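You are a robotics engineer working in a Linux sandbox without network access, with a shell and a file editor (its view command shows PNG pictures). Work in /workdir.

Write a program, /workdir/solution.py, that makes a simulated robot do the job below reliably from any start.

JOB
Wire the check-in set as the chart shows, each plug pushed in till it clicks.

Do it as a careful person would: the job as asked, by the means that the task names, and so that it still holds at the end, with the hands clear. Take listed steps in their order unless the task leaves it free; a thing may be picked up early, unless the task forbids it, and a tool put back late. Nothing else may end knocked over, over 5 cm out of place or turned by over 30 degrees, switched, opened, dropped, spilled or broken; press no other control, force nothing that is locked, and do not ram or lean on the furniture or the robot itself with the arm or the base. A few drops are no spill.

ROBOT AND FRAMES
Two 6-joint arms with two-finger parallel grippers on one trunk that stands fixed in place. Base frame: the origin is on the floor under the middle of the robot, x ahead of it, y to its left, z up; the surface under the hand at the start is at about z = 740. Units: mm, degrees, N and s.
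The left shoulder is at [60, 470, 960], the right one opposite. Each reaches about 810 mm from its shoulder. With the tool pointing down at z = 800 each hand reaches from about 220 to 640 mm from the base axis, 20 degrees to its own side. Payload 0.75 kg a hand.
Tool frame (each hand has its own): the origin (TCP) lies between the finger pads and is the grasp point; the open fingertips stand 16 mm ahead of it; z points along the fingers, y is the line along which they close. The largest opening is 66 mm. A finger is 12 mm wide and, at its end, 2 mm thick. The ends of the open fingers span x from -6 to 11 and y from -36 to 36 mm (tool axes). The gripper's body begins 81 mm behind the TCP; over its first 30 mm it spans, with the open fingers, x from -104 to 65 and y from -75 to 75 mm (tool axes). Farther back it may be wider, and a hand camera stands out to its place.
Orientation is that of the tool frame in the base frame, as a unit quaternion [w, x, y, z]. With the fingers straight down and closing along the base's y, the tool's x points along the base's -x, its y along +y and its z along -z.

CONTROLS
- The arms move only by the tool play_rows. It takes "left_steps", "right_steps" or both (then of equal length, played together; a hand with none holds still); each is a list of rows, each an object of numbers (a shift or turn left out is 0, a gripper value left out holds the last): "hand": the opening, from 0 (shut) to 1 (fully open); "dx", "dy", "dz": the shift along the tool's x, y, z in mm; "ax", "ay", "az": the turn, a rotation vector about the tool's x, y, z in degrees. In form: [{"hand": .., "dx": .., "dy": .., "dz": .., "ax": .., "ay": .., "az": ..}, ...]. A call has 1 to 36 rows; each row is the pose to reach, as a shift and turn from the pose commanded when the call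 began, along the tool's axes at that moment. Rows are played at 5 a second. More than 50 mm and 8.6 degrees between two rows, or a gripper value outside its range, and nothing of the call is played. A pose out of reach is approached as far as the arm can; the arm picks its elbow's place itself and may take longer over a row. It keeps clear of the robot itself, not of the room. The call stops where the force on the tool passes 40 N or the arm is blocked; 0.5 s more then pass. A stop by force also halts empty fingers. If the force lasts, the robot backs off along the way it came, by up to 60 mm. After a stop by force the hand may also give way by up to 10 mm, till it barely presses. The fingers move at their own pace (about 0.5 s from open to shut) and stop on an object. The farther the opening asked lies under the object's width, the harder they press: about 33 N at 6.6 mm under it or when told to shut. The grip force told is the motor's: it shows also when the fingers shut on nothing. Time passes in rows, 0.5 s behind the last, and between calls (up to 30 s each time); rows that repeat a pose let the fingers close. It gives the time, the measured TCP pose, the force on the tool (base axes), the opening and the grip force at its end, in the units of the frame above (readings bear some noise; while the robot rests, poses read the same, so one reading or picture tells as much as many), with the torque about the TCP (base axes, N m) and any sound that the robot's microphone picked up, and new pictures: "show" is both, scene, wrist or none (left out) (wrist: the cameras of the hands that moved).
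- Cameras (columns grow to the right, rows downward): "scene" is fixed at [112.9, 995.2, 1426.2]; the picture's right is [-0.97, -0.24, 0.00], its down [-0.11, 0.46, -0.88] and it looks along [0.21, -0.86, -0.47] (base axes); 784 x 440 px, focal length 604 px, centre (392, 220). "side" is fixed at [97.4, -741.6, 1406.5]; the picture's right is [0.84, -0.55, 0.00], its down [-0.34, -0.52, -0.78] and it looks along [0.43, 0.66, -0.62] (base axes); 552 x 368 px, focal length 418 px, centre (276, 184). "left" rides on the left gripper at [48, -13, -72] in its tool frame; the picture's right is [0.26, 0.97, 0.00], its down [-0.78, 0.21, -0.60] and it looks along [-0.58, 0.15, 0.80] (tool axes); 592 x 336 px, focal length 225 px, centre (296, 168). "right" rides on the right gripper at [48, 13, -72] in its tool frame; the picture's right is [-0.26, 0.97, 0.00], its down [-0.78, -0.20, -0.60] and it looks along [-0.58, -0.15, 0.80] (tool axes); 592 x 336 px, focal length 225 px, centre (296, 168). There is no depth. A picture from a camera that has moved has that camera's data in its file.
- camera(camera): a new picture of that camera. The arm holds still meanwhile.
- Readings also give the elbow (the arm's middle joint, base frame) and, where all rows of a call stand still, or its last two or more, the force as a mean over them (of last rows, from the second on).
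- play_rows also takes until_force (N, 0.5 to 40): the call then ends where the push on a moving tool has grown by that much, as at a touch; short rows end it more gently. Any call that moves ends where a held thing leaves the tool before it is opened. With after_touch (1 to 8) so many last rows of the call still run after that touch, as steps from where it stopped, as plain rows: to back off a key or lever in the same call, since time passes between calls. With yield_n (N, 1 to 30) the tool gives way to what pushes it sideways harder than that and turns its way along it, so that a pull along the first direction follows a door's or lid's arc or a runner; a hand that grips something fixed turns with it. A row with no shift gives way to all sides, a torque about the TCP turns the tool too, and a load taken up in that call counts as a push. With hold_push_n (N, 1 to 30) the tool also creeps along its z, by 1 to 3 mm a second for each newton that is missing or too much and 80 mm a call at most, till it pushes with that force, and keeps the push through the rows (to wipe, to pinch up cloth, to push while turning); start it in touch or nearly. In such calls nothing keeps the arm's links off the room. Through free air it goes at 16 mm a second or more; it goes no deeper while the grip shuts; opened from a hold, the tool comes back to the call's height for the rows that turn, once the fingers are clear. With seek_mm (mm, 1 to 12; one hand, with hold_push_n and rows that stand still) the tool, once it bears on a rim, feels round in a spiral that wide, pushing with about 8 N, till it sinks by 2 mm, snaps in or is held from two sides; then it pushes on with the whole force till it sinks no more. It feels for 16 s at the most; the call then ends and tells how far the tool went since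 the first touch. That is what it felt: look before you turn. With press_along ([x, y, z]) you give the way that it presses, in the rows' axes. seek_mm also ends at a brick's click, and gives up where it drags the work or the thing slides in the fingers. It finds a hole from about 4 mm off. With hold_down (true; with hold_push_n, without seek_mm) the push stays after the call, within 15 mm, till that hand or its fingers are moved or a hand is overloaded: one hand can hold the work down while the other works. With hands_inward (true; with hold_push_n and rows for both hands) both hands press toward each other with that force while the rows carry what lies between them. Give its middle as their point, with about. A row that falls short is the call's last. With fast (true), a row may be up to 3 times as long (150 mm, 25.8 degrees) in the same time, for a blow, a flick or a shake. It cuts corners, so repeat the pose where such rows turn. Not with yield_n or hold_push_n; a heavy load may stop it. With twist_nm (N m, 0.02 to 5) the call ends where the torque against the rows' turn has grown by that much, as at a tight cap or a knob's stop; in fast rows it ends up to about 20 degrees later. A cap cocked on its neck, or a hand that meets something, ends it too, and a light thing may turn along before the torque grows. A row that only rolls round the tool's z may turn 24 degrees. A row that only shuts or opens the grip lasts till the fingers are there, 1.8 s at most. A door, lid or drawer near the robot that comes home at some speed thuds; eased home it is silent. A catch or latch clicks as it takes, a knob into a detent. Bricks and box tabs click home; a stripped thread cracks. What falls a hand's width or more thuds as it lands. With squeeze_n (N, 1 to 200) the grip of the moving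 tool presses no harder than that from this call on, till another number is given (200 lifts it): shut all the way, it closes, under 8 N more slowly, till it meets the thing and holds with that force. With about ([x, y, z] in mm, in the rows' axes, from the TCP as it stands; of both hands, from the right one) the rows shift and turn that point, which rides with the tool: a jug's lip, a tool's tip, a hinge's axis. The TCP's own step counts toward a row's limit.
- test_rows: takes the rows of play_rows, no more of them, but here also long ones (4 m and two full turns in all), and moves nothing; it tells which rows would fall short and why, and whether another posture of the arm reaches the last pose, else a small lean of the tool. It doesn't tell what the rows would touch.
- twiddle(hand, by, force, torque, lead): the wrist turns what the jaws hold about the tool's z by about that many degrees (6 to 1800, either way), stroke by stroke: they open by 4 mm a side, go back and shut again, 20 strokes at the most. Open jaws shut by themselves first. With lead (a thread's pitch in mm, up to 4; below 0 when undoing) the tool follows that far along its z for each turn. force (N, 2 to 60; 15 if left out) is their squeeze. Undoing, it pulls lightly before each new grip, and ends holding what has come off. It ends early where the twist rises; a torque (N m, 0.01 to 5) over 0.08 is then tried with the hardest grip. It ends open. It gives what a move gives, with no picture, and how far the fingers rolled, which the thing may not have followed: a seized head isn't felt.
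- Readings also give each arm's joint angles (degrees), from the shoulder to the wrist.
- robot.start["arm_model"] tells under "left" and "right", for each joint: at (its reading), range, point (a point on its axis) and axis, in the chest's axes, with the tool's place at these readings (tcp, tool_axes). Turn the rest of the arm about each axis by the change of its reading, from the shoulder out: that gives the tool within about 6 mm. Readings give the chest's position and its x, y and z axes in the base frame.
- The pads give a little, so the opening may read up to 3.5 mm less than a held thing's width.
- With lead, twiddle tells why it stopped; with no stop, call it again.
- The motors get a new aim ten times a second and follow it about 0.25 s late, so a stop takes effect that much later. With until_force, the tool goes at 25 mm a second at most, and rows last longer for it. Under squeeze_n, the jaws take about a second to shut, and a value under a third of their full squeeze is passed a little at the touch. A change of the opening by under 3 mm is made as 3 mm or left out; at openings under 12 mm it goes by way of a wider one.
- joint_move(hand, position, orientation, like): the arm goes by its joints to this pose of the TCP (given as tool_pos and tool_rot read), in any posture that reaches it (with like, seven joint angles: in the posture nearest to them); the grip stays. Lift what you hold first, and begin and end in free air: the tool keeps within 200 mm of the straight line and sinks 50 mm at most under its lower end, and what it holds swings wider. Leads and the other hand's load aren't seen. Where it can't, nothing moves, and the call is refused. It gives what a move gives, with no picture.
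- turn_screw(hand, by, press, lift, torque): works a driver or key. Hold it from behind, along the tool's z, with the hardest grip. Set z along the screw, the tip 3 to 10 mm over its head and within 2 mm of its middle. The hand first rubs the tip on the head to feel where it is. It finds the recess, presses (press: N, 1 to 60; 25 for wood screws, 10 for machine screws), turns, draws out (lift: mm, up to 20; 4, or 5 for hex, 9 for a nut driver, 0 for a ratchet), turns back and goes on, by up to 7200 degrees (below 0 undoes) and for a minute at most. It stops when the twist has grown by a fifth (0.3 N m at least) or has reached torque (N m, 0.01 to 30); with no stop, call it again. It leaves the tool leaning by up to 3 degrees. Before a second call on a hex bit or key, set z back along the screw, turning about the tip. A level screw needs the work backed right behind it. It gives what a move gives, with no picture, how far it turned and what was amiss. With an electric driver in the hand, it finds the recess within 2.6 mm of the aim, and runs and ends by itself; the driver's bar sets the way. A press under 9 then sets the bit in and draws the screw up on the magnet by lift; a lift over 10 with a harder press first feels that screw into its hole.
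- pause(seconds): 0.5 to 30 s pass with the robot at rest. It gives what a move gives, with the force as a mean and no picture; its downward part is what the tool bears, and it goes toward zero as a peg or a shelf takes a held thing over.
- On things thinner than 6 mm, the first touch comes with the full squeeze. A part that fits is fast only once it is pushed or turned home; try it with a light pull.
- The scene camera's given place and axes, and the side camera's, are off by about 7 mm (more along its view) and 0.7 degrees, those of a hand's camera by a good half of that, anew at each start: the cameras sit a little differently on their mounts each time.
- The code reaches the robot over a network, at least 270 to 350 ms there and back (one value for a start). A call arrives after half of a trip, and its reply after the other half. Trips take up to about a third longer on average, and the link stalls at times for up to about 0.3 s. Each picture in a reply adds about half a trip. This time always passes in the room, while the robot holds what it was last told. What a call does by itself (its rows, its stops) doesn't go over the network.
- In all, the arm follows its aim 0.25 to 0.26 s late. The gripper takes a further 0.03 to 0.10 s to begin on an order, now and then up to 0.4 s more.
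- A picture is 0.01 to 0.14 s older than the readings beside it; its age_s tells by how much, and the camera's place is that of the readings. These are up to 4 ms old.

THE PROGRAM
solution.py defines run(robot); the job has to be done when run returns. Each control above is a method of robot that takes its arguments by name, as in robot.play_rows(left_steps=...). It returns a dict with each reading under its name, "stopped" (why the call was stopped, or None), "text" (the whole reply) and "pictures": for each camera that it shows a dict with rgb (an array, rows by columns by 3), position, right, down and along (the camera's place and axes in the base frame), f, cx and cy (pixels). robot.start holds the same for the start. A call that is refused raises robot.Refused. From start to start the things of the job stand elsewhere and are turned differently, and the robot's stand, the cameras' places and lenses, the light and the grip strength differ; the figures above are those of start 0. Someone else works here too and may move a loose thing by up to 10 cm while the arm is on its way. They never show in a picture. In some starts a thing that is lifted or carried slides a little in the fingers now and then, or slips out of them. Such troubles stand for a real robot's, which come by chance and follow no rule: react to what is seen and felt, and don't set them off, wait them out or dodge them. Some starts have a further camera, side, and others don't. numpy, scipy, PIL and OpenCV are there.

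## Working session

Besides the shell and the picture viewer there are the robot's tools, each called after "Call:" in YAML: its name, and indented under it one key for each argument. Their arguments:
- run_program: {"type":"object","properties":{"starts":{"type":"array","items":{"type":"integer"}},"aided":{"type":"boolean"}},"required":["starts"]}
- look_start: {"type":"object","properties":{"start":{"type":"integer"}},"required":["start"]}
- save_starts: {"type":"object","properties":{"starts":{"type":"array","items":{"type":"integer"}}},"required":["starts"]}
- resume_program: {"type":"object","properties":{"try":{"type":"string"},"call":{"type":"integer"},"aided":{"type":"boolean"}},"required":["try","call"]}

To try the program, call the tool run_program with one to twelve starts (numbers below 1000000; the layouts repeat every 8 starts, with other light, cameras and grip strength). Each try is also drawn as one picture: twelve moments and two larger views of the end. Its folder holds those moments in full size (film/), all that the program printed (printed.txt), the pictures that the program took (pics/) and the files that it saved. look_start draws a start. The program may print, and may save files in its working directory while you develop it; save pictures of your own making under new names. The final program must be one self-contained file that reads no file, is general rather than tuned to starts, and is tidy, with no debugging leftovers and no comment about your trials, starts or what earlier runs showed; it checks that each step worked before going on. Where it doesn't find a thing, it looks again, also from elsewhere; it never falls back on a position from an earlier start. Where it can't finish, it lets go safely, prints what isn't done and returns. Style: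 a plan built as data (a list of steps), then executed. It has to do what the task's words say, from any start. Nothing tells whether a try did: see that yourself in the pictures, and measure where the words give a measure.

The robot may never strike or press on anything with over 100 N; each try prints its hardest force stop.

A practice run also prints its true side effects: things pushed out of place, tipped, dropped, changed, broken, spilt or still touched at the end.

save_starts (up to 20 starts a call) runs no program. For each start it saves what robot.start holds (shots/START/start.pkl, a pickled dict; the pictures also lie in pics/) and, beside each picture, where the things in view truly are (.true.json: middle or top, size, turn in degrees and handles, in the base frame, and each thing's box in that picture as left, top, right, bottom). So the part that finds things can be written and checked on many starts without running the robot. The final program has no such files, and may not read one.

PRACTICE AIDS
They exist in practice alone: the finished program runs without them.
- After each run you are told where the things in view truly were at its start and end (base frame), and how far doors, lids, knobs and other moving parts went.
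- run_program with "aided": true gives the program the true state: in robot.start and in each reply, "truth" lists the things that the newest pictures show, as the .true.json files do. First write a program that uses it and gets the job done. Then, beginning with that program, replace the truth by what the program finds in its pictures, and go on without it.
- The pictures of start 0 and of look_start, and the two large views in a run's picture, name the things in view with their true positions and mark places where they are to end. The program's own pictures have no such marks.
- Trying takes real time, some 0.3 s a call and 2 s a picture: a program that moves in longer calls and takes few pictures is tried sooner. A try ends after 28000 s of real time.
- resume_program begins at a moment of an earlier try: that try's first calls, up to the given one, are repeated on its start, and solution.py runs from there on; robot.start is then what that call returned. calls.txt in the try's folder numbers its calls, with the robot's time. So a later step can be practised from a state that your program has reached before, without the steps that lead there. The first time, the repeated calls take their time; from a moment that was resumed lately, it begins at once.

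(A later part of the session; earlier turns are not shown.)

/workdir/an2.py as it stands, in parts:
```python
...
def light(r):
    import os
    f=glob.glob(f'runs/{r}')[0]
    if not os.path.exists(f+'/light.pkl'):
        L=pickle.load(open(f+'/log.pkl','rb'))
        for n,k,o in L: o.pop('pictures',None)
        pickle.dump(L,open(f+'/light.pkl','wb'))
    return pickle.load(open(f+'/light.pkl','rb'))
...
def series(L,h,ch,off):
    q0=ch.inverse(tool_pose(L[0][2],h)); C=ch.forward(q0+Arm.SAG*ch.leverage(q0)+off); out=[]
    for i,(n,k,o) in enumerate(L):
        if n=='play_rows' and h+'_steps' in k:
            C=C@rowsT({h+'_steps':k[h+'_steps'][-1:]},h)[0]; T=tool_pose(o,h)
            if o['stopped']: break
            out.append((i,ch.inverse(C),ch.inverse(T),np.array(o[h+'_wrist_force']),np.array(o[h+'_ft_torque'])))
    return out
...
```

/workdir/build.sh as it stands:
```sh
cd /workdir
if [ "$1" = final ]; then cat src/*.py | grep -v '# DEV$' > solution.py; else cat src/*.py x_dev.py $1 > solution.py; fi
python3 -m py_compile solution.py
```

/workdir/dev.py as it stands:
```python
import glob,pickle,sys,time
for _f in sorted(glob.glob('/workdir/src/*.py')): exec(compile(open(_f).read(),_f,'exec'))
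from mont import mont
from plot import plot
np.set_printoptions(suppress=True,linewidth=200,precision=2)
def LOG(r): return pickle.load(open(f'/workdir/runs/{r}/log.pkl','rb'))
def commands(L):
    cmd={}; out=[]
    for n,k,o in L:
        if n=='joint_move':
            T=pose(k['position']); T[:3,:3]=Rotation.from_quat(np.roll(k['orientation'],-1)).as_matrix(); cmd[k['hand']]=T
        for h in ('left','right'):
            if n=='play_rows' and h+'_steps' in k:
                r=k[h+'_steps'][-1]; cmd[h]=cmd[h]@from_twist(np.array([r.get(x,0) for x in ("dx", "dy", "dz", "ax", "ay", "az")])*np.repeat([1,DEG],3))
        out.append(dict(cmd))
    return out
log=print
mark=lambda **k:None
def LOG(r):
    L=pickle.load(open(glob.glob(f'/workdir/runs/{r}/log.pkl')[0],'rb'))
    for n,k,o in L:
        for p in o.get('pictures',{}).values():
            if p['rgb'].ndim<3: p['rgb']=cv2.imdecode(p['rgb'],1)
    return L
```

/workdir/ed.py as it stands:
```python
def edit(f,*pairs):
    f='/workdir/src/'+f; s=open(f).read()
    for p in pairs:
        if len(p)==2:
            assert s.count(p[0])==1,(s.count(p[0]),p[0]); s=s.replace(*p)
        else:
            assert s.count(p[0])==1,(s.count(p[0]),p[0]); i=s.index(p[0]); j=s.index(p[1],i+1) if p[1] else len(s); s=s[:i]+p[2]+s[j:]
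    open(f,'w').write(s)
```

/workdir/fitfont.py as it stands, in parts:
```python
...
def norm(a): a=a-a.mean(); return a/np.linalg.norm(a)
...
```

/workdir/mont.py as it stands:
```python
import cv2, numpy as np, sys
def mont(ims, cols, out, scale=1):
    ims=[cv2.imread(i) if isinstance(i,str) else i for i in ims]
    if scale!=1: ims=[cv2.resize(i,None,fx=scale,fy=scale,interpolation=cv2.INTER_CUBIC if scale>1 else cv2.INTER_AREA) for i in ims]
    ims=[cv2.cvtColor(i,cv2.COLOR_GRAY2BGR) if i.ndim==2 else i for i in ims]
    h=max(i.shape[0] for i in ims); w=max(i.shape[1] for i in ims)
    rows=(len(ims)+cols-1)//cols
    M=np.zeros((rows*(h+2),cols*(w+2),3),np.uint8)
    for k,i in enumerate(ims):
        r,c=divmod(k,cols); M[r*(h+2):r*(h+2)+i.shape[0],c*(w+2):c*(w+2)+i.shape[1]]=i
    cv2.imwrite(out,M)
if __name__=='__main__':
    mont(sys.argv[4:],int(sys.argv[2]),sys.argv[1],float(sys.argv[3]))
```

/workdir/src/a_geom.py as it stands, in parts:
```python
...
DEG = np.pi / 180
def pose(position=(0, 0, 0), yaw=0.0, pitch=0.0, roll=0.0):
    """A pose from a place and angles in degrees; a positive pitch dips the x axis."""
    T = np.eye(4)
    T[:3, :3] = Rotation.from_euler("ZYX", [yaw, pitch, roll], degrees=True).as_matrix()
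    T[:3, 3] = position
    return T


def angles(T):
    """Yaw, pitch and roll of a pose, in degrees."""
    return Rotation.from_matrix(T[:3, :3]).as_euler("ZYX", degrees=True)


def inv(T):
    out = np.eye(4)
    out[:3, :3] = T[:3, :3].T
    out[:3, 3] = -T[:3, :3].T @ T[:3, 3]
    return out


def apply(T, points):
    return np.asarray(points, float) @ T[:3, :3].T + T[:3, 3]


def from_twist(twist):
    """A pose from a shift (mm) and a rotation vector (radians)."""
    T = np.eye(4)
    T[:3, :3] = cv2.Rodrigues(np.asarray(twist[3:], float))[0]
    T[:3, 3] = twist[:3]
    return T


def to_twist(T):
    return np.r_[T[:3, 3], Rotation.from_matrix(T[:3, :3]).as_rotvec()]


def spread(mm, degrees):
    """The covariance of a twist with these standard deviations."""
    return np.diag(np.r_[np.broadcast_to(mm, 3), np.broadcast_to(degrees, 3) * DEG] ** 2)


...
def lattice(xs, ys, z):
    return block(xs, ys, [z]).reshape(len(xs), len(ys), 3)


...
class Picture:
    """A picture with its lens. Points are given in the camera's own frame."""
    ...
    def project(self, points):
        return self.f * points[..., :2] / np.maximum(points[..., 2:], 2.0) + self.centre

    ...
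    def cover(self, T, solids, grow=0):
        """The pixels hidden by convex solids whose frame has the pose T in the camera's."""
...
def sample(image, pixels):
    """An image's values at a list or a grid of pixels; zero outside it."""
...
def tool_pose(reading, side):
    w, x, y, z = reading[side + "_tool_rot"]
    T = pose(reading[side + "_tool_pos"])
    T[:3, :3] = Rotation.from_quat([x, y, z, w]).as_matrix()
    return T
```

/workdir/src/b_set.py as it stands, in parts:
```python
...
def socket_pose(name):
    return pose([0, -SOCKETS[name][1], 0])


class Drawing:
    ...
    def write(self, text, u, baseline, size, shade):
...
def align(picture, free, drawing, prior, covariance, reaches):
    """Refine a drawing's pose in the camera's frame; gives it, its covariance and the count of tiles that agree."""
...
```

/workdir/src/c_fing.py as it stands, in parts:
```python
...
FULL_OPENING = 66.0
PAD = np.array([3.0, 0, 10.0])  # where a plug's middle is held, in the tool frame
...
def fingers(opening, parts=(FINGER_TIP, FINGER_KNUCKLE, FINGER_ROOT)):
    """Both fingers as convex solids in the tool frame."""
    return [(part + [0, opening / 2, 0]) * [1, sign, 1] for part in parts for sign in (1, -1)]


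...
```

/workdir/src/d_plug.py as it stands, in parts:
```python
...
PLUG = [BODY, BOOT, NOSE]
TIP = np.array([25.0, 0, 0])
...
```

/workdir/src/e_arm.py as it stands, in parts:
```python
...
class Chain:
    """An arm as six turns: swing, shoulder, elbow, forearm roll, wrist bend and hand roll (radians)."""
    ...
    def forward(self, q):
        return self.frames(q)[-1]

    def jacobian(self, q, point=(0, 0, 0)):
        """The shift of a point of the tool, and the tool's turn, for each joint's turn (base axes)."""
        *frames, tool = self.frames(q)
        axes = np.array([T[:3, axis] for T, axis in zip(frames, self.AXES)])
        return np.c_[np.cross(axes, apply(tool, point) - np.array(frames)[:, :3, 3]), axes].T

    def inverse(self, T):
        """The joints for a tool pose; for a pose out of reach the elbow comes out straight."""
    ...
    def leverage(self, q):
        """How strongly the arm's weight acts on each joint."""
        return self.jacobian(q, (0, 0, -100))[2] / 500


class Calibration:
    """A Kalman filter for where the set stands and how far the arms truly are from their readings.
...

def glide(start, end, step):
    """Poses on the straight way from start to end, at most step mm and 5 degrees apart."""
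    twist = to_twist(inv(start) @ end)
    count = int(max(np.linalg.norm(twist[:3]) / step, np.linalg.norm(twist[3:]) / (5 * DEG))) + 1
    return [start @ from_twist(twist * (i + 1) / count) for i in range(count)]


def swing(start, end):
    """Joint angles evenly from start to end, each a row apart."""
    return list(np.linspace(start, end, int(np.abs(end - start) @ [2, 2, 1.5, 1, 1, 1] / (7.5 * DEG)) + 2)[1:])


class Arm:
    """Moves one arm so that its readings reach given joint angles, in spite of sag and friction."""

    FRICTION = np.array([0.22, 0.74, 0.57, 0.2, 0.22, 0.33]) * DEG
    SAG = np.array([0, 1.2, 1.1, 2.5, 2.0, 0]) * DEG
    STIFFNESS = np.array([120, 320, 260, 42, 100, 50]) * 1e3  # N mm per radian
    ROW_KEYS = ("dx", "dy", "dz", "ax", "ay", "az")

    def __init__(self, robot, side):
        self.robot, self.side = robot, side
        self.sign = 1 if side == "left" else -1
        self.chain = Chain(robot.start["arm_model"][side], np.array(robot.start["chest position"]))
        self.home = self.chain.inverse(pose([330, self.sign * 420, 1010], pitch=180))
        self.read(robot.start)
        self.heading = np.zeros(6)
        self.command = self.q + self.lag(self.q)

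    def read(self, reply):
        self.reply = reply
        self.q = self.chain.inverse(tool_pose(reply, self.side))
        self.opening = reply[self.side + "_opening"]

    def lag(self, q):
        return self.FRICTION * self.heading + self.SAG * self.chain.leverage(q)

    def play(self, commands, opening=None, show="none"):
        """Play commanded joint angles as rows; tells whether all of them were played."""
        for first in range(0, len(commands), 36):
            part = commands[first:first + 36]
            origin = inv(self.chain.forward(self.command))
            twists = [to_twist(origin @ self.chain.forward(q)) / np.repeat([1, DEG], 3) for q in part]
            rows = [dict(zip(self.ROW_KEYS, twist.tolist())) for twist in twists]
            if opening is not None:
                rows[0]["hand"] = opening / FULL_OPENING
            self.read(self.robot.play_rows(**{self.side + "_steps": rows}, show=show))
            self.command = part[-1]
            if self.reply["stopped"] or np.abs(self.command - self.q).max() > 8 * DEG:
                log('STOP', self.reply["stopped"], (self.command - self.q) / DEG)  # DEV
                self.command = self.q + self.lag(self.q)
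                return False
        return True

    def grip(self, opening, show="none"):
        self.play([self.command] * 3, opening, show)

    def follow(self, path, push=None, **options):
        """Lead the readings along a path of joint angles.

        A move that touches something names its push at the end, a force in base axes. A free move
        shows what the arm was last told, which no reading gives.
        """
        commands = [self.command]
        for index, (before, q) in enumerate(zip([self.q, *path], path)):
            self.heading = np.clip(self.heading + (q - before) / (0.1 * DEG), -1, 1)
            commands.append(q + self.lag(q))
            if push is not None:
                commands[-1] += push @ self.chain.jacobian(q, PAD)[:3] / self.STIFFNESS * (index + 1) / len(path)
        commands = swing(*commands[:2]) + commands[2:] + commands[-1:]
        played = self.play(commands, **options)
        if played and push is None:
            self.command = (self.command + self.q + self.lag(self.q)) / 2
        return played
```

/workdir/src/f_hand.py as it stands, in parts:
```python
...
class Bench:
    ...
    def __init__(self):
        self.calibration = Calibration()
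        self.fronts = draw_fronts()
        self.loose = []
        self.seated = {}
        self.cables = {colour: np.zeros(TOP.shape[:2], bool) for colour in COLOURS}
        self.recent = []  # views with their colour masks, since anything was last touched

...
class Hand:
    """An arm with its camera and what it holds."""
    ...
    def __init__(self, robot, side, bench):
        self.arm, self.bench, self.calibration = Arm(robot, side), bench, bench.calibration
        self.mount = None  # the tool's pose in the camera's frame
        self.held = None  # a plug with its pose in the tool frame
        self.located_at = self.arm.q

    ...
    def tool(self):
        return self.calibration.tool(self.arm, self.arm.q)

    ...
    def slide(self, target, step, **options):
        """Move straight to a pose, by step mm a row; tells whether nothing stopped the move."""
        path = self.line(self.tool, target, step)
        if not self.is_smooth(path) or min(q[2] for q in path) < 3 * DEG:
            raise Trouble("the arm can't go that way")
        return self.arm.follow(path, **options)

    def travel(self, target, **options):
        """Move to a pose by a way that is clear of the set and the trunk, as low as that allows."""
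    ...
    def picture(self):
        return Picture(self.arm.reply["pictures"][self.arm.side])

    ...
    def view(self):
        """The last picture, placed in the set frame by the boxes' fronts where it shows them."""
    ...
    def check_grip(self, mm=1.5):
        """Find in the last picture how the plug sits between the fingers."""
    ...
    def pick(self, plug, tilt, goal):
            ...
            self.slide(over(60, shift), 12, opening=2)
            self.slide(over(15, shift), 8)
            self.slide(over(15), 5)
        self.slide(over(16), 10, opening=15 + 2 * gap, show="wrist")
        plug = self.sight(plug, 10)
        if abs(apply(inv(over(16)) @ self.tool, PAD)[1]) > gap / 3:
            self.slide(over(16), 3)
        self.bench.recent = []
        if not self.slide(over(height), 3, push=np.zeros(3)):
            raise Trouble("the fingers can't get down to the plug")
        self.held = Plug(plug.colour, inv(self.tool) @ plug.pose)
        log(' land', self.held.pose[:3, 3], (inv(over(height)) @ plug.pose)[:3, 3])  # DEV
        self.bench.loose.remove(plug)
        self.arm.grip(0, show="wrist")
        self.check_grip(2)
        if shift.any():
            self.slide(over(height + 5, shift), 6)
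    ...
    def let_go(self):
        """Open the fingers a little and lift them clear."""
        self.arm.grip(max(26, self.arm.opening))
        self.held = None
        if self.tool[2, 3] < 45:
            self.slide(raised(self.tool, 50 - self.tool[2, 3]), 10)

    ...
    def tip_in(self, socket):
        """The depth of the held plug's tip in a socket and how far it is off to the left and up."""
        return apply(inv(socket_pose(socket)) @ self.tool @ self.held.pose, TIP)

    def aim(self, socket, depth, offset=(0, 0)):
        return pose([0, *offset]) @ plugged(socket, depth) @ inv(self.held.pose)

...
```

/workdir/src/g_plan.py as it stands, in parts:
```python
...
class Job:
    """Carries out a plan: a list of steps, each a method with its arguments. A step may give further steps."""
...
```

```bash
cd /workdir && cat > an7.py <<'E'
from an2 import *
import re
F0=np.array([.28,0,.33,.09,.085,.26])*DEG; F1=np.array([0,.76,.2,0,0,0])*DEG; SG=np.array([0,1.33,.88,2.8,1.4,0])*DEG
for r in sorted(glob.glob('runs/01[12]_*')):
  L=light(r[5:]); txt=open(r+'/log.txt').read(); push={int(m[1]) for m in re.finditer(r'^(\d+) +push',txt,re.M)}
  first=min([i for i,x in enumerate(L) if x[2].get('stopped')]+[9999])
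  for h in ('left','right'):
    ch=Chain(L[0][2]['arm_model'][h],np.array(L[0][2]['chest position']))
    S=[s for s in series(L,h,ch,np.array([0,.1,.23,0,0,0])*DEG) if s[0]<first]
    A=[];y=[];p=[]
    for i,c,q,f,t in S:
        if q[4]<20*DEG: continue
        A.append(-np.linalg.inv(ch.jacobian(q)).T*(c-q-SG*ch.leverage(q))*1e3); y.append(np.r_[f,t*1e3]); p.append(i in push)
    A=np.array(A); y=np.array(y); p=np.array(p); W=np.array([1,1,1,.02,.02,.02])
    K=np.linalg.lstsq((A*W[:,None]).reshape(-1,6),(y*W).ravel(),rcond=None)[0]; e=y-A@K
    print(r[-1],h[0],p.sum(),K.round(),'res push',e[p].std(0).round(1),'free',e[~p].std(0).round(1),'y',y[~p].std(0).round(0))
E
python3 an7.py | sed 's/  */ /g'
```

```text
1 l 16 [15. 14. 7. 7. 2. -1.] res push [ 6.5 9.3 2.8 188.2 140.9 136.1] free [ 5.6 7.1 2.8 117.6 110. 90.1] y [ 6. 8. 3. 77. 81. 59.]
1 r 9 [-1. 11. 5. 2. 8. 2.] res push [ 4.2 4.3 2.2 179. 191.7 85.9] free [ 4.9 4.8 2.9 120.5 87. 76.6] y [ 5. 5. 3. 80. 83. 84.]
0 l 6 [ 7. 16. -0. 3. 2. 3.] res push [ 6.1 7.3 2.5 112.1 185.1 100.2] free [ 6.1 7. 3.2 133.3 113.1 63.1] y [ 6. 7. 3. 91. 95. 62.]
0 r 19 [15. 11. 2. 6. 2. -2.] res push [ 4.8 5.2 2.1 134.9 179.6 95.6] free [ 5.3 6.4 3.4 135.5 111.6 71.5] y [ 6. 7. 4. 89. 83. 67.]
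2 l 14 [21. 15. 7. 8. -1. -1.] res push [ 4.9 5.4 2.1 177. 288.7 146. ] free [ 5.7 6.7 3.2 126.3 133.9 93.8] y [ 6. 7. 3. 73. 94. 60.]
2 r 9 [18. 12. 4. 6. 3. -2.] res push [ 2.9 4.8 2. 110.6 187.8 104.9] free [ 5.5 5.9 3.2 120.3 122.3 83.7] y [ 6. 6. 3. 73. 85. 78.]
3 l 6 [ 7. 10. 3. 3. 5. 2.] res push [ 3.6 3.1 2.5 141.7 181.7 38.7] free [ 5.9 5.9 3.4 112.5 99.1 70. ] y [ 6. 6. 4. 71. 94. 73.]
3 r 19 [21. 20. -1. 8. 2. -2.] res push [ 2.9 5.3 2.1 78.7 198.4 76.7] free [ 5.7 7.3 3.3 137.3 117.8 113.2] y [ 6. 8. 4. 78. 91. 63.]
4 l 14 [ 7. 14. 4. 4. 3. 3.] res push [ 5.2 4.5 1.6 148.5 166.8 83.2] free [ 5.4 5.5 4.4 130.6 129.4 79.2] y [ 6. 6. 5. 90. 111. 82.]
4 r 7 [11. 9. 9. 6. 9. -0.] res push [ 6.7 8.4 3.2 145.3 114.9 112.4] free [ 4.6 5.3 2.9 147.1 114. 82.5] y [ 5. 6. 3. 95. 89. 65.]
5 l 17 [ 7. 13. 3. 2. 5. 1.] res push [ 5.7 6.3 1.5 119.5 209. 95.2] free [ 5.6 6.1 3. 123.1 115.3 79.9] y [ 6. 6. 3. 77. 85. 76.]
5 r 9 [ 8. 15. 3. 2. -0. -0.] res push [ 5. 5.6 2.5 154.9 167.7 154.7] free [ 6. 7. 3. 125.3 107.9 88.8] y [ 6. 8. 3. 75. 74. 77.]
6 l 0 [-5. 4. 6. 4. -6. 9.] res push [nan nan nan nan nan nan] free [ 5.3 5.7 1.7 76.7 119. 56.1] y [ 5. 6. 2. 62. 102. 71.]
6 r 14 [19. 16. -0. 12. 2. 1.] res push [ 7.8 9.6 4.1 215.1 211.4 102.9] free [ 7.1 8.2 2.8 136. 127.2 86.8] y [ 8. 9. 3. 58. 81. 73.]
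7 l 4 [11. 17. -3. 4. -4. 3.] res push [ 8.1 11. 1.1 94.5 208.3 74.3] free [ 8.4 10.3 2.9 160.6 117.6 84.4] y [ 9. 11. 3. 82. 95. 57.]
7 r 3 [ 8. 11. 3. 1. 4. 0.] res push [ 2. 0.8 1.1 84.7 130.7 52.4] free [ 4.6 4.6 3.2 110.3 108.7 81.7] y [ 5. 5. 3. 77. 95. 84.]
numpy/_core/_methods.py:222: RuntimeWarning: Degrees of freedom <= 0 for slice
  ret = _var(a, axis=axis, dtype=dtype, out=out, ddof=ddof,
numpy/_core/_methods.py:180: RuntimeWarning: invalid value encountered in divide
  arrmean = um.true_divide(arrmean, div, out=arrmean,
numpy/_core/_methods.py:211: RuntimeWarning: invalid value encountered in divide
  ret = um.true_divide(
```

```bash
cd /workdir && cat > an8.py <<'E'
from an2 import *
import re
F0=np.array([.28,0,.33,.09,.085,.26])*DEG; F1=np.array([0,.76,.2,0,0,0])*DEG; SG=np.array([0,1.33,.88,2.8,1.4,0])*DEG
rows=[]
for r in sorted(glob.glob('runs/01[12]_*')):
  L=light(r[5:]); txt=open(r+'/log.txt').read(); push={int(m[1]):int(m[2]) for m in re.finditer(r'^(\d+) +push (\d+)',txt,re.M)}
  first=min([i for i,x in enumerate(L) if x[2].get('stopped')]+[9999])
  for h in ('left','right'):
    ch=Chain(L[0][2]['arm_model'][h],np.array(L[0][2]['chest position']))
    S=[s for s in series(L,h,ch,np.array([0,.1,.23,0,0,0])*DEG) if s[0]<first and s[0] in push]
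    if len(S)<5: continue
    D=np.array([c-q-SG*ch.leverage(q) for i,c,q,f,t in S]); T=np.array([-(np.r_[f,t*1e3]@ch.jacobian(q))/1e3 for i,c,q,f,t in S])
    print(r[-1],h[0],((T*T).sum(0)/(T*D).sum(0)).round())
    for (i,c,q,f,t),d in zip(S,D):
        if r[-1] in '46': rows.append((r[-1],h[0],i,push[i],round(q[2]/DEG),(d/DEG).round(1),f,t,L[i][2].get('heard','')))
for x in rows[-26:]: print(*x)
E
python3 an8.py | sed 's/  */ /g'
```

```text
1 l [ 86. 59903. 386. 54. 196. 686.]
1 r [ 70. -1471. 279. 60. 161. 28.]
0 l [ 81. -2230. 430. 63. 170. 51.]
0 r [ 65. -3866. 306. 59. 185. 94.]
2 l [ 77. -434. 338. 65. 177. 76.]
2 r [ 63. -383. 421. 56. 168. -96.]
3 l [ 65. -2685. 307. 59. 157. 22.]
3 r [ 75. -1488. 295. 61. 204. 105.]
4 l [ 66. -1491. 285. 63. 181. 37.]
4 r [ 87. -1226. 288. 65. 219. 45.]
5 l [ 74. -783. 297. 57. 150. 83.]
5 r [ 79. 876. 261. 53. 181. 27.]
6 r [ 77. 1554. 264. 56. 213. 43.]
4 l 139 23 98 [ 1.9 -0.1 -2.4 1. -1.9 -0.1] [-28. -0.1 2.5] [-0.07 0.24 0.05] snap
4 l 178 2 63 [ 1.1 0.8 -0.4 0.5 -1.2 0.4] [-16.9 10.9 7.2] [-0.16 -0.18 0.1 ] 
4 l 179 9 63 [ 2.4 0.6 0.1 1.2 -1.5 -0.2] [-10.6 0.9 5.8] [0.14 0.24 0.19] 
4 l 180 16 64 [ 3.6 0.5 -0.7 1.7 -1.5 0.2] [-13.9 -1.4 7.3] [0.19 0.33 0.2 ] 
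4 l 181 23 63 [ 4.7 0. -1.5 2.4 -1.9 0.5] [-30.5 10.3 2.5] [-0.11 0.37 0.33] snap
4 r 100 2 31 [-1.1 1.4 -1.4 -0.3 -0.4 -0.2] [-20.3 -23.1 6.2] [ 0.16 -0.15 -0.03] 
4 r 101 9 30 [-2.5 0.4 -0.4 -1.1 -1.4 -0.3] [-13. -6.3 2.2] [-0.2 0.29 -0.32] 
4 r 102 16 30 [-3.9 -1. -0.1 -1.2 -0.8 -0.4] [-4.7 11.2 -3.8] [-0.16 0.27 -0.27] snap
4 r 196 2 50 [-0.9 1.1 -1. -0.3 -0.6 -0.1] [-19.9 -14.7 6.3] [ 0.11 -0.21 -0.08] 
4 r 197 9 50 [-2. 0.7 -1.1 -0.9 -1.6 -0.1] [-22.8 -12.2 5.2] [-0.15 0.29 -0.12] 
4 r 198 16 50 [-3. 0.4 -1.4 -1.7 -1.7 -0. ] [-25.6 -11.3 2.7] [-0.2 0.39 -0.25] 
4 r 199 23 50 [-4. -0. -1.7 -2.4 -1.7 0.1] [-27. -9.9 0.3] [-0.16 0.47 -0.17] snap
6 r 40 2 57 [-1.3 0.8 -0.6 -1. -1.2 -0.1] [-20.1 -14.1 6.5] [ 0.03 -0.13 -0.18] 
6 r 41 9 57 [-2.7 0.6 -0.3 -1.8 -1.5 0.3] [-13.6 -3.8 5.9] [-0.16 0.43 -0.19] 
6 r 42 16 57 [-4.2 -1. -0.1 -2.2 -1.2 0. ] [-5.9 9.5 -3.8] [ 0.05 0.46 -0.15] 
6 r 43 23 58 [-5.6 -1.2 -0.3 -3.1 -1. -0.3] [-13.7 7.1 -6.4] [ 0.21 0.28 -0.24] snap
6 r 63 2 42 [-1.6 1.3 -1.6 -0.5 -0.7 -0.7] [-20.4 -15.7 5.8] [-0.04 -0.11 -0.2 ] 
6 r 64 9 42 [-3.3 1. -1.8 -1.8 -1.2 -0.6] [-28.9 -19.5 7.5] [ 0.18 0.16 -0.34] 
6 r 65 16 42 [-4.8 1. -2.3 -2.7 -0.9 -0.1] [-18.8 -2.3 3.7] [-0.15 0.41 -0.27] 
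6 r 66 23 41 [-6.6 0.4 -1.4 -3.9 -1.9 -0.1] [-34.3 -12.2 6.4] [ 0. 0.55 -0.39] 
6 r 88 2 40 [-1.6 1. -0.8 -0.5 -1.3 -0.4] [-23.7 -18.3 5.9] [ 0.03 -0.17 -0.18] 
6 r 89 9 40 [-3.3 1. -1.4 -2. -1.8 -0.3] [-24.6 -12.2 8.8] [-0.22 0.41 -0.36] 
6 r 103 2 37 [-1.3 0.8 -0.5 -0.7 -1.1 -0.6] [-21.7 -17.2 5. ] [ 0. -0.13 -0.14] 
6 r 104 9 37 [-3. 0.6 -0.1 -1.8 -1.5 -0.5] [-9.6 2.5 5. ] [-0.12 0.42 -0.33] 
6 r 105 16 38 [-4.7 -0.1 -0.7 -2.3 -0.7 -0.3] [-4.7 11.5 -0.4] [-0.01 0.4 -0.21] 
6 r 106 23 38 [-6.5 0.7 -2. -3. -0.5 -0.5] [-19.7 -0.3 -0.7] [ 0.11 0.67 -0.12] 
```

```bash
cd /workdir && cat > an9.py <<'E'
from an2 import *
import re
SG=np.array([0,1.33,.88,2.8,1.4,0])*DEG
X=[];Y=[];Z=[];FR=[];D1=[]
for r in sorted(glob.glob('runs/01[12]_*')):
  L=light(r[5:]); txt=open(r+'/log.txt').read(); push={int(m[1]):int(m[2]) for m in re.finditer(r'^(\d+) +push (\d+)',txt,re.M)}
  lined={int(m[1]) for m in re.finditer(r'^(\d+) +lined',txt,re.M)}
  first=min([i for i,x in enumerate(L) if x[2].get('stopped')]+[9999])
  for h in ('left','right'):
    ch=Chain(L[0][2]['arm_model'][h],np.array(L[0][2]['chest position']))
    for i,c,q,f,t in series(L,h,ch,np.array([0,.1,.23,0,0,0])*DEG):
        if i>=first: break
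        J=ch.jacobian(q)
        if i in lined: FR.append(np.r_[q[2]/DEG,-f@J[:3,:3]/1e3,-t@J[3:,3:],np.hypot(*f[:2]),f[2]])
        if i not in push: continue
        d=c-q-SG*ch.leverage(q); tg=np.array([-np.sin(q[0]),np.cos(q[0]),0])
        w=tg@np.linalg.inv(np.array([J[:3,3]/1e3,J[:3,4]/1e3,[0,0,1]]))
        X.append(w[:2]*(d[3:5]-.09*DEG*np.sign(d[3:5]))); Y.append(-f@tg+w[2]*(f[2]-2)-w[:2]@(t@J[3:,3:5])); Z.append(w[:2]*J[0,3:5]*(push[i]+5))
        D1.append((d[0],-(np.r_[f,t*1e3]@J)[0]/1e3))
X,Y,Z,FR,D1=map(np.array,(X,Y,Z,FR,D1))
print(np.linalg.solve(Z.T@X,Z.T@Y),np.linalg.lstsq(X,Y,rcond=None)[0], np.polyfit(*D1.T,1))
FR=FR[FR[:,0].argsort()]
for c in np.array_split(FR,8): print(np.median(abs(c),0), np.max(abs(c),0)[-2:])
E
python3 an9.py | sed 's/  */ /g'
```

```text
[ 66.66 180.77] [51.97 60.19] [70.3 0.04]
[24.93 0.69 2.23 4.2 0.02 0.08 0.06 17.98 1.7 ] [21.76 3.9 ]
[43.21 0.74 1.43 3.93 0.02 0.08 0.06 15.85 2. ] [17.27 3.2 ]
[45.66 0.98 0.58 2.56 0.04 0.07 0.05 12.64 2.7 ] [16.57 3.8 ]
[47.32 0.68 0.54 2.8 0.03 0.08 0.05 12.49 2.4 ] [14.66 3.6 ]
[56.68 0.29 0.68 3.22 0.02 0.08 0.06 12.42 2.3 ] [15.04 3.3 ]
[63.63 0.3 0.77 3.22 0.03 0.08 0.07 11.16 2.1 ] [13.79 3. ]
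[79.82 0.2 0.61 2.89 0.02 0.1 0.05 8.95 1.85] [11.34 2.9 ]
[99.67 0.2 0.24 2.28 0.05 0.09 0.07 7.05 2.1 ] [8.22 3.1 ]
```

```bash
cd /workdir && cat > t12.py <<'E'
from dev import *
ims=[]
for r in ['011_start1']+['012_start%d'%s for s in (0,2,3,4,5,6,7)]:
    L=LOG(r); row=[]; row2=[]
    G=lattice(np.arange(8,30,.25),np.arange(-10,10,.25),4)
    for i,(n,k,o) in enumerate(L):
        if 'h' not in k: continue
        pic=Picture(o['pictures'][k['h']])
        if k.get('held') is not None:
            row.append(sample(pic.rgb,pic.project(apply(k['mount']@k['held'],G))))
        for c,P,s in k.get('plugs',[]):
            T=k['mount']@inv(k['tool'])@P; cam=inv(T)[:3,3]
            if np.linalg.norm(cam)<185 and cam[2]>120 and abs(cam[1])<40: row2.append(sample(pic.rgb,pic.project(apply(T,G))))
    for rr,n in ((row,6),(row2,9)):
        for j in np.linspace(0,len(rr)-1,n).astype(int): ims.append((rr[j][...,::-1]*255/rr[j].max()).astype(np.uint8))
mont(ims,15,'v/a.png')
E
python3 t12.py; grep -h " held" runs/01[12]_*/log.txt | awk '{print $NF}' | sort | uniq -c | tr '\n' ' '; for r in runs/01[12]_*; do grep -h " held \[" $r/log.txt | awk '{print $NF}' | sort | uniq -c | tr -s '\n ' ' '; echo; done
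```

```text
      1 0.3]     106 13.00      22 13.60      54 13.80     357 13.90      22 14.00       2 14.10       5 14.20  45 13.90 3 14.00 
 22 13.60 18 14.00 
 66 13.90 
 72 13.90 
 7 13.80 30 13.90 
 47 13.80 2 14.10 
 45 13.90 1 14.00 
 106 13.00 99 13.90 5 14.20 
```

View /workdir/v/a.png

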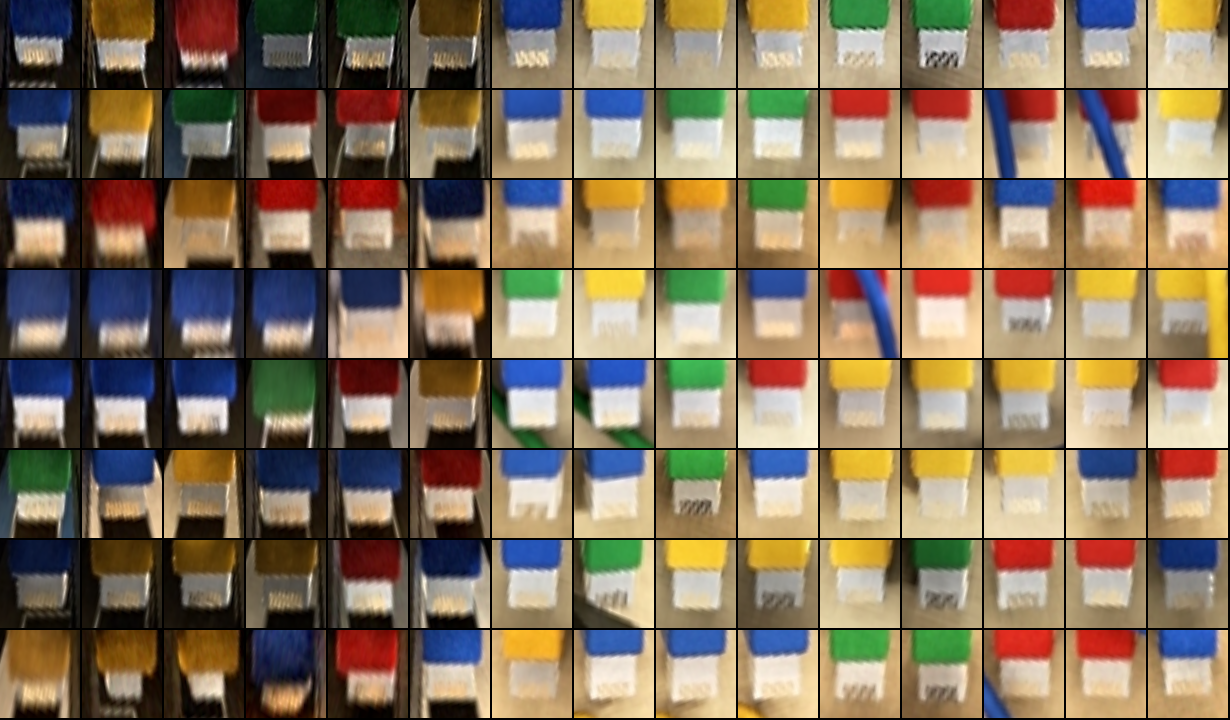

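```bash
cd /workdir && python3 - <<'E'
from an2 import *
for r in ['011_start1']+['012_start%d'%s for s in (0,2,3,4,5,6,7)]:
    L=light(r); s=r[-1]
    for h in ('left','right'):
        O=np.array([(o[h+'_opening'],o[h+'_finger_force']) for n,k,o in L])
        g=O[(O[:,0]>13.3)&(O[:,0]<14.5)]
        s+='  | full %.1f twenty %.1f min %.1f plug %.1f force %.1f'%(np.median(O[O[:,0]>60,0]),O[(O[:,0]>18)&(O[:,0]<22),0][0],O[:,0].min(),*np.median(g,0))
    print(s)
print(L[0][2]['arm_model']['left']['range'])
E
sed -n 1,60p src/b_set.py | grep -n "BOXES\|CASES\|BOARD\|CHART\|Box\|\"" | head -40
```

```text
1  | full 65.6 twenty 20.1 min 13.9 plug 13.9 force 25.9  | full 65.9 twenty 19.5 min 2.1 plug 13.9 force 26.0
0  | full 65.8 twenty 20.3 min 0.0 plug 13.6 force 33.0  | full 66.1 twenty 20.3 min 0.0 plug 13.6 force 33.0
2  | full 65.8 twenty 20.0 min 1.7 plug 13.9 force 28.0  | full 65.8 twenty 20.3 min 1.7 plug 13.9 force 28.0
3  | full 66.0 twenty 19.9 min 1.2 plug 13.9 force 33.0  | full 66.0 twenty 19.7 min 1.2 plug 13.9 force 33.0
4  | full 66.0 twenty 20.1 min 0.0 plug 13.9 force 31.0  | full 65.6 twenty 20.1 min 13.8 plug 13.9 force 31.0
5  | full 65.7 twenty 20.1 min 1.5 plug 13.8 force 33.1  | full 65.8 twenty 20.1 min 0.0 plug 13.8 force 33.0
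6  | full 65.9 twenty 20.4 min 1.7 plug 13.9 force 31.0  | full 65.9 twenty 20.4 min 1.5 plug 13.9 force 31.0
7  | full 66.0 twenty 20.2 min 13.0 plug 13.9 force 30.0  | full 66.0 twenty 20.2 min 0.0 plug 13.9 force 30.0
[[-175.0, 175.0], [-104.0, 70.0], [0.0, 0.0], [2.0, 178.0], [-175.0, 175.0], [-105.0, 126.0], [-175.0, 175.0]]
10:    "A": (72, [11, 4, 34, 64, 38, 64, 61, 4], [20, 23, 52, 23]),
11:    "B": (72, [13, 5, 13, 63, 45, 63, 56, 57, 56, 45, 44, 35, 14, 35], [44, 35, 59, 28, 60, 14, 48, 6, 13, 5]),
12:    "C": (72, [61, 51, 53, 62, 38, 65, 21, 60, 11, 44, 11, 25, 21, 9, 38, 4, 53, 8, 62, 19]),
13:    "D": (72, [13, 5, 13, 63, 38, 63, 54, 56, 61, 42, 61, 27, 54, 13, 38, 6, 13, 5]),
14:    "E": (67, [56, 63, 13, 63, 13, 5, 58, 5], [14, 35, 53, 35]),
15:    "F": (61, [53, 63, 13, 63, 13, 4], [14, 31, 51, 31]),
16:    "G": (78, [62, 52, 54, 62, 39, 65, 21, 60, 11, 44, 11, 25, 21, 9, 39, 4, 54, 7, 65, 14, 65, 30, 46, 30]),
17:    "H": (72, [14, 4, 14, 65], [58, 4, 58, 65], [14, 35, 58, 35]),
18:    "I": (28, [14, 4, 14, 65]),
19:    "K": (72, [14, 4, 14, 65], [57, 65, 16, 27], [31, 38, 60, 4]),
20:    "L": (61, [13, 65, 13, 5, 53, 5]),
21:    "M": (83, [13, 4, 13, 64, 19, 64, 42, 5, 64, 64, 70, 64, 70, 4]),
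22:    "N": (72, [13, 4, 13, 64, 17, 64, 55, 5, 59, 5, 59, 65]),
23:    "O": (78, [39, 65, 21, 60, 11, 44, 11, 25, 21, 9, 39, 4, 57, 9, 67, 25, 67, 44, 57, 60, 39, 65]),
24:    "R": (72, [13, 4, 13, 63, 47, 63, 59, 55, 59, 41, 46, 32, 14, 32], [42, 31, 60, 4]),
25:    "S": (67, [54, 54, 47, 63, 33, 65, 19, 62, 12, 51, 19, 40, 47, 31, 56, 20, 49, 8, 33, 4, 18, 7, 10, 16]),
26:    "T": (61, [6, 63, 55, 63], [31, 63, 31, 4]),
27:    "U": (72, [13, 65, 13, 22, 20, 9, 36, 4, 52, 9, 59, 22, 59, 65]),
28:    "W": (94, [8, 65, 24, 5, 28, 5, 47, 64, 66, 5, 70, 5, 86, 65]),
29:    " ": (28,),
33:BOXES = {
34:    "FIBRE MODEM": (-290.0, 45, 54, 0.80, 0.10, 11.33, 39.2),
35:    "DOOR LOCK HUB": (-174.5, 41, 73, 0.35, 0.75, 8.68, 59.8),
36:    "GUEST ROUTER": (0.0, 99, 44, 0.08, 0.75, 13.55, 28.15),
37:    "NOISE METER": (174.5, 41, 64, 0.80, 0.10, 10.74, 48.9),
38:    "CARD WRITER": (289.0, 44, 49, 0.22, 0.75, 11.27, 33.9),
42:    "FIBRE MODEM": ("FIBRE MODEM", -290.0, "OUT", 13.0, 13.9),
43:    "DOOR LOCK HUB": ("DOOR LOCK HUB", -174.5, "NET", 13.6, 13.85),
44:    "A": ("GUEST ROUTER", -66.0, "A", 20.3, 11.4),
45:    "B": ("GUEST ROUTER", -22.0, "B", 20.2, 11.4),
46:    "C": ("GUEST ROUTER", 22.0, "C", 19.5, 11.5),
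47:    "D": ("GUEST ROUTER", 66.0, "D", 20.2, 11.4),
48:    "NOISE METER": ("NOISE METER", 174.5, "NET", 13.6, 13.85),
49:    "CARD WRITER": ("CARD WRITER", 289.0, "NET", 13.6, 13.85),
52:CASES = [block([0, 88], [-u - half, -u + half], [-29, top]) for u, half, top, *_ in BOXES.values()]
53:BOARD = block([-4, 95], [-372, 372], [TABLE, -29])
54:CHART = pose([247.5, 0, 152.6], pitch=30)  # about where the chart leans behind the boxes
55:CHART_ROWS = (41.6, -8.9, -59.4, -109.9)
```

```bash
cd /workdir && cp -r src src_v1 && python3 - <<'E'
from ed import edit
edit('e_arm.py',
('def glide(start, end, step):','def swing',
'''def glide(start, end, step, turn=5):
    """Poses on the straight way from start to end, at most step mm and turn degrees apart."""
    twist = to_twist(inv(start) @ end)
    count = int(max(np.linalg.norm(twist[:3]) / step, np.linalg.norm(twist[3:]) / (turn * DEG))) + 1
    return [start @ from_twist(twist * (i + 1) / count) for i in range(count)]


'''),
('class Arm:',None,
'''class Arm:
    """Moves one arm so that its readings reach given joint angles, in spite of sag and friction."""

    FRICTION = np.array([0.28, 0, 0.33, 0.09, 0.09, 0.26]) * DEG
    LOAD_FRICTION = np.array([0, 0.76, 0.2, 0, 0, 0]) * DEG
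    SAG = np.array([0, 1.33, 0.88, 2.8, 1.4, 0]) * DEG
    STIFFNESS = np.array([80, 300, 300, 55, 75, 25]) * 1e3  # N mm per radian
    MOST_LEAD = 64  # mm by which one joint's command may lead the tool before the arm counts as blocked
    ROW_KEYS = ("dx", "dy", "dz", "ax", "ay", "az")

    def __init__(self, robot, side, pair):
        self.robot, self.side, self.pair = robot, side, pair
        self.sign = 1 if side == "left" else -1
        self.chain = Chain(robot.start["arm_model"][side], np.array(robot.start["chest position"]))
        self.home = self.chain.inverse(pose([330, self.sign * 420, 1010], pitch=180))
        self.read(robot.start, True)
        pair.append(self)

    def read(self, reply, at_rest):
        self.reply = reply
        self.q = self.chain.inverse(tool_pose(reply, self.side))
        self.opening = reply[self.side + "_opening"]
        if at_rest:
            self.heading = np.zeros(6)
            self.command = self.q + self.lag(self.q)

    def lag(self, q):
        load = self.chain.leverage(q)
        return (self.FRICTION + self.LOAD_FRICTION * abs(load)) * self.heading + self.SAG * load

    def play(self, commands, opening=None, show="none"):
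        """Play commanded joint angles as rows; tells whether all of them were played."""
        poses = [self.chain.forward(self.command)]
        for q in commands:
            poses += glide(poses[-1], self.chain.forward(q), 40, 7.5)
        self.command = commands[-1]
        for first in range(1, len(poses), 36):
            twists = [to_twist(inv(poses[first - 1]) @ T) / np.repeat([1, DEG], 3) for T in poses[first:first + 36]]
            rows = [dict(zip(self.ROW_KEYS, twist.tolist())) for twist in twists]
            if opening is not None:
                rows[0]["hand"] = opening / FULL_OPENING
            reply = self.robot.play_rows(**{self.side + "_steps": rows}, show=show)
            for arm in self.pair:
                arm.read(reply, reply["stopped"])
            if reply["stopped"]:
                log('STOP', reply["stopped"][:90])  # DEV
                return False
        return True

    def grip(self, opening, show="none"):
        self.play([self.command] * 3, opening, show)

    def lead(self, path):
        """The commands that take the readings along a path of joint angles."""
        commands = []
        for before, q in zip([self.q, *path], path):
            self.heading = np.clip(self.heading + (q - before) / (0.1 * DEG), -1, 1)
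            commands.append(q + self.lag(q))
        return commands + commands[-1:]

    def follow(self, path, touching=False, **options):
        """Move along a path. A move through free air shows what the arm was last told, which no reading gives."""
        played = self.play(self.lead(path), **options)
        if played and not touching:
            surprise = self.q + self.lag(self.q) - self.command
            played = abs(surprise).max() < 6 * DEG
            self.command = self.command + surprise * (0.4 if played else 1)
        return played

    def spring(self, force):
        """By how much the commands have to lead the readings for a force (base axes) at the pads."""
        jacobian = self.chain.jacobian(self.q, PAD)[:3]
        most = self.MOST_LEAD / np.linalg.norm(jacobian, axis=0)
        return np.clip(force @ jacobian / self.STIFFNESS, -most, most)


'''))
s=open('src/f_hand.py').read().replace('push=np.zeros(3)','touching=True').replace('Arm(robot, side), bench','Arm(robot, side, bench.arms), bench').replace('        self.calibration = Calibration()\n','        self.arms = []\n        self.calibration = Calibration()\n')
open('src/f_hand.py','w').write(s)
s=open('src/g_plan.py').read().replace('push=np.zeros(3)','touching=True')
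open('src/g_plan.py','w').write(s)
E
cat > x_e1.py <<'E'

def insert(self,socket):
    arm=self.arm; h=arm.side; X=self.calibration.set_pose[:3,0]; R=self.calibration.set_pose[:3,:3]
    self.travel(self.aim(socket, -26, (0, self.CARRY_HEIGHT - 6)))
    def rep(tag):
        d=(arm.command-arm.q-arm.SAG*arm.chain.leverage(arm.q))/DEG
        log(tag,self.tip_in(socket),'F',np.array(arm.reply[h+'_wrist_force'])@R,'T',np.array(arm.reply[h+'_ft_torque'])@R*10,'d',d,'ang',angles(self.tool@self.held.pose),arm.reply.get('heard'))
    for k in range(3):
        for depth, step in ((-22, 8), (-11, 3)):
            self.slide(self.aim(socket, depth), step, show="wrist"); self.view(); self.check_grip(1)
        self.slide(self.aim(socket, -4), 2); rep('lined')
        self.slide(self.aim(socket, 6), 1.5,touching=True); rep('in')
        if self.tip_in(socket)[0]>2.5: break
    log('q',arm.q/DEG)
    for F in (6,10,14,18,22,26,30,34):
        arm.heading[:]=0
        q=arm.q
        arm.play([q+arm.lag(q)+arm.spring(F*X)]*6,show='wrist'); rep('push %d'%F)
        pic=self.picture(); free=~pic.cover(self.mount,fingers(arm.opening)+[apply(self.held.pose,p) for p in PLUG],3)
        ex=self.mount@inv(self.tool); T,u,tiles=align(pic,free,self.bench.fronts,ex,spread(3,2),(8,3,2))
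        try: self.check_grip(1)
        except Trouble: pass
        P=inv(socket_pose(socket))@inv(T)@self.mount@self.held.pose
        log('   seen',tiles,apply(P,TIP),angles(P))
        if arm.reply['stopped']: break
    arm.play([arm.q+arm.lag(arm.q)]*3); rep('rest')
    self.bench.seated[socket] = self.held.colour
    self.let_go()
Hand.insert=insert
Job.plan_connections=lambda self:[(self.connect,s) for s in ('B','FIBRE MODEM','DOOR LOCK HUB')]
E
sh build.sh x_e1.py
```

```text
(no output)
```

Call:
run_program:
  starts: [7,2]
  aided: true

```text
start 7: the program ran to its end; ended at 371 s after 131 calls; force stops 1, the hardest at 40 N; side effects: none; picture: runs/013_start7/film.png
truly, at the start (base frame, mm): blue lead middle [281.0, 70.0, 736.0]; blue plug middle [411.0, 29.0, 739.0], turned -127.0 degrees; blue plug middle [348.0, -43.0, 740.0], turned -127.0 degrees; red lead middle [343.0, 215.0, 735.0]; red plug middle [475.0, 211.0, 739.0], turned -112.0 degrees; red plug middle [442.0, 127.0, 739.0], turned -112.0 degrees; yellow lead middle [268.0, -287.0, 735.0]; yellow plug middle [396.0, -252.0, 739.0], turned -95.0 degrees; yellow plug middle [388.0, -342.0, 739.0], turned -95.0 degrees; green lead middle [335.0, -56.0, 735.0]; green plug middle [468.0, -60.0, 739.0], turned -112.0 degrees; green plug middle [434.0, -144.0, 739.0], turned -112.0 degrees
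truly, at the end (base frame, mm): blue lead middle [424.0, 103.0, 756.0]; blue plug middle [544.0, 226.0, 774.0], turned -95.0 degrees; blue plug middle [516.0, -40.0, 774.0], turned -97.0 degrees; red lead middle [390.0, 143.0, 744.0]; red plug middle [532.0, 112.0, 775.0], turned -96.0 degrees; red plug middle [472.0, 97.0, 739.0], turned -91.0 degrees; yellow lead middle [268.0, -287.0, 735.0]; yellow plug middle [396.0, -252.0, 739.0], turned -95.0 degrees; yellow plug middle [388.0, -342.0, 739.0], turned -95.0 degrees; green lead middle [335.0, -56.0, 735.0]; green plug middle [467.0, -62.0, 739.0], turned -113.0 degrees; green plug middle [434.0, -144.0, 739.0], turned -112.0 degrees
43 TROUBLE the arm can't go that way
127 STOP stopped in row 4 (left hand): the force on the tool passed its limit at 40 N (the readings
missing ['C', 'NOISE METER', 'A', 'CARD WRITER', 'D']

start 2: the program ran to its end; ended at 293 s after 104 calls; force stops 0; side effects: none; picture: runs/013_start2/film.png
truly, at the start (base frame, mm): blue lead middle [330.0, 134.0, 738.0]; blue plug middle [447.0, 197.0, 742.0], turned -81.0 degrees; blue plug middle [461.0, 108.0, 742.0], turned -81.0 degrees; red lead middle [317.0, 275.0, 738.0]; red plug middle [436.0, 332.0, 742.0], turned -84.0 degrees; red plug middle [445.0, 242.0, 742.0], turned -84.0 degrees; yellow lead middle [371.0, -271.0, 738.0]; yellow plug middle [439.0, -157.0, 742.0], turned -50.0 degrees; yellow plug middle [496.0, -226.0, 742.0], turned -50.0 degrees; green lead middle [353.0, -106.0, 738.0]; green plug middle [429.0, 3.0, 742.0], turned -55.0 degrees; green plug middle [481.0, -71.0, 742.0], turned -55.0 degrees
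truly, at the end (base frame, mm): blue lead middle [397.0, 176.0, 754.0]; blue plug middle [487.0, 329.0, 774.0], turned -59.0 degrees; blue plug middle [520.0, 72.0, 777.0], turned -87.0 degrees; red lead middle [360.0, 245.0, 748.0]; red plug middle [504.0, 224.0, 777.0], turned -84.0 degrees; red plug middle [446.0, 242.0, 742.0], turned -75.0 degrees; yellow lead middle [371.0, -271.0, 738.0]; yellow plug middle [439.0, -157.0, 742.0], turned -50.0 degrees; yellow plug middle [496.0, -226.0, 742.0], turned -50.0 degrees; green lead middle [353.0, -106.0, 738.0]; green plug middle [429.0, 3.0, 742.0], turned -55.0 degrees; green plug middle [481.0, -71.0, 742.0], turned -55.0 degrees
missing ['C', 'NOISE METER', 'A', 'CARD WRITER', 'D']
```

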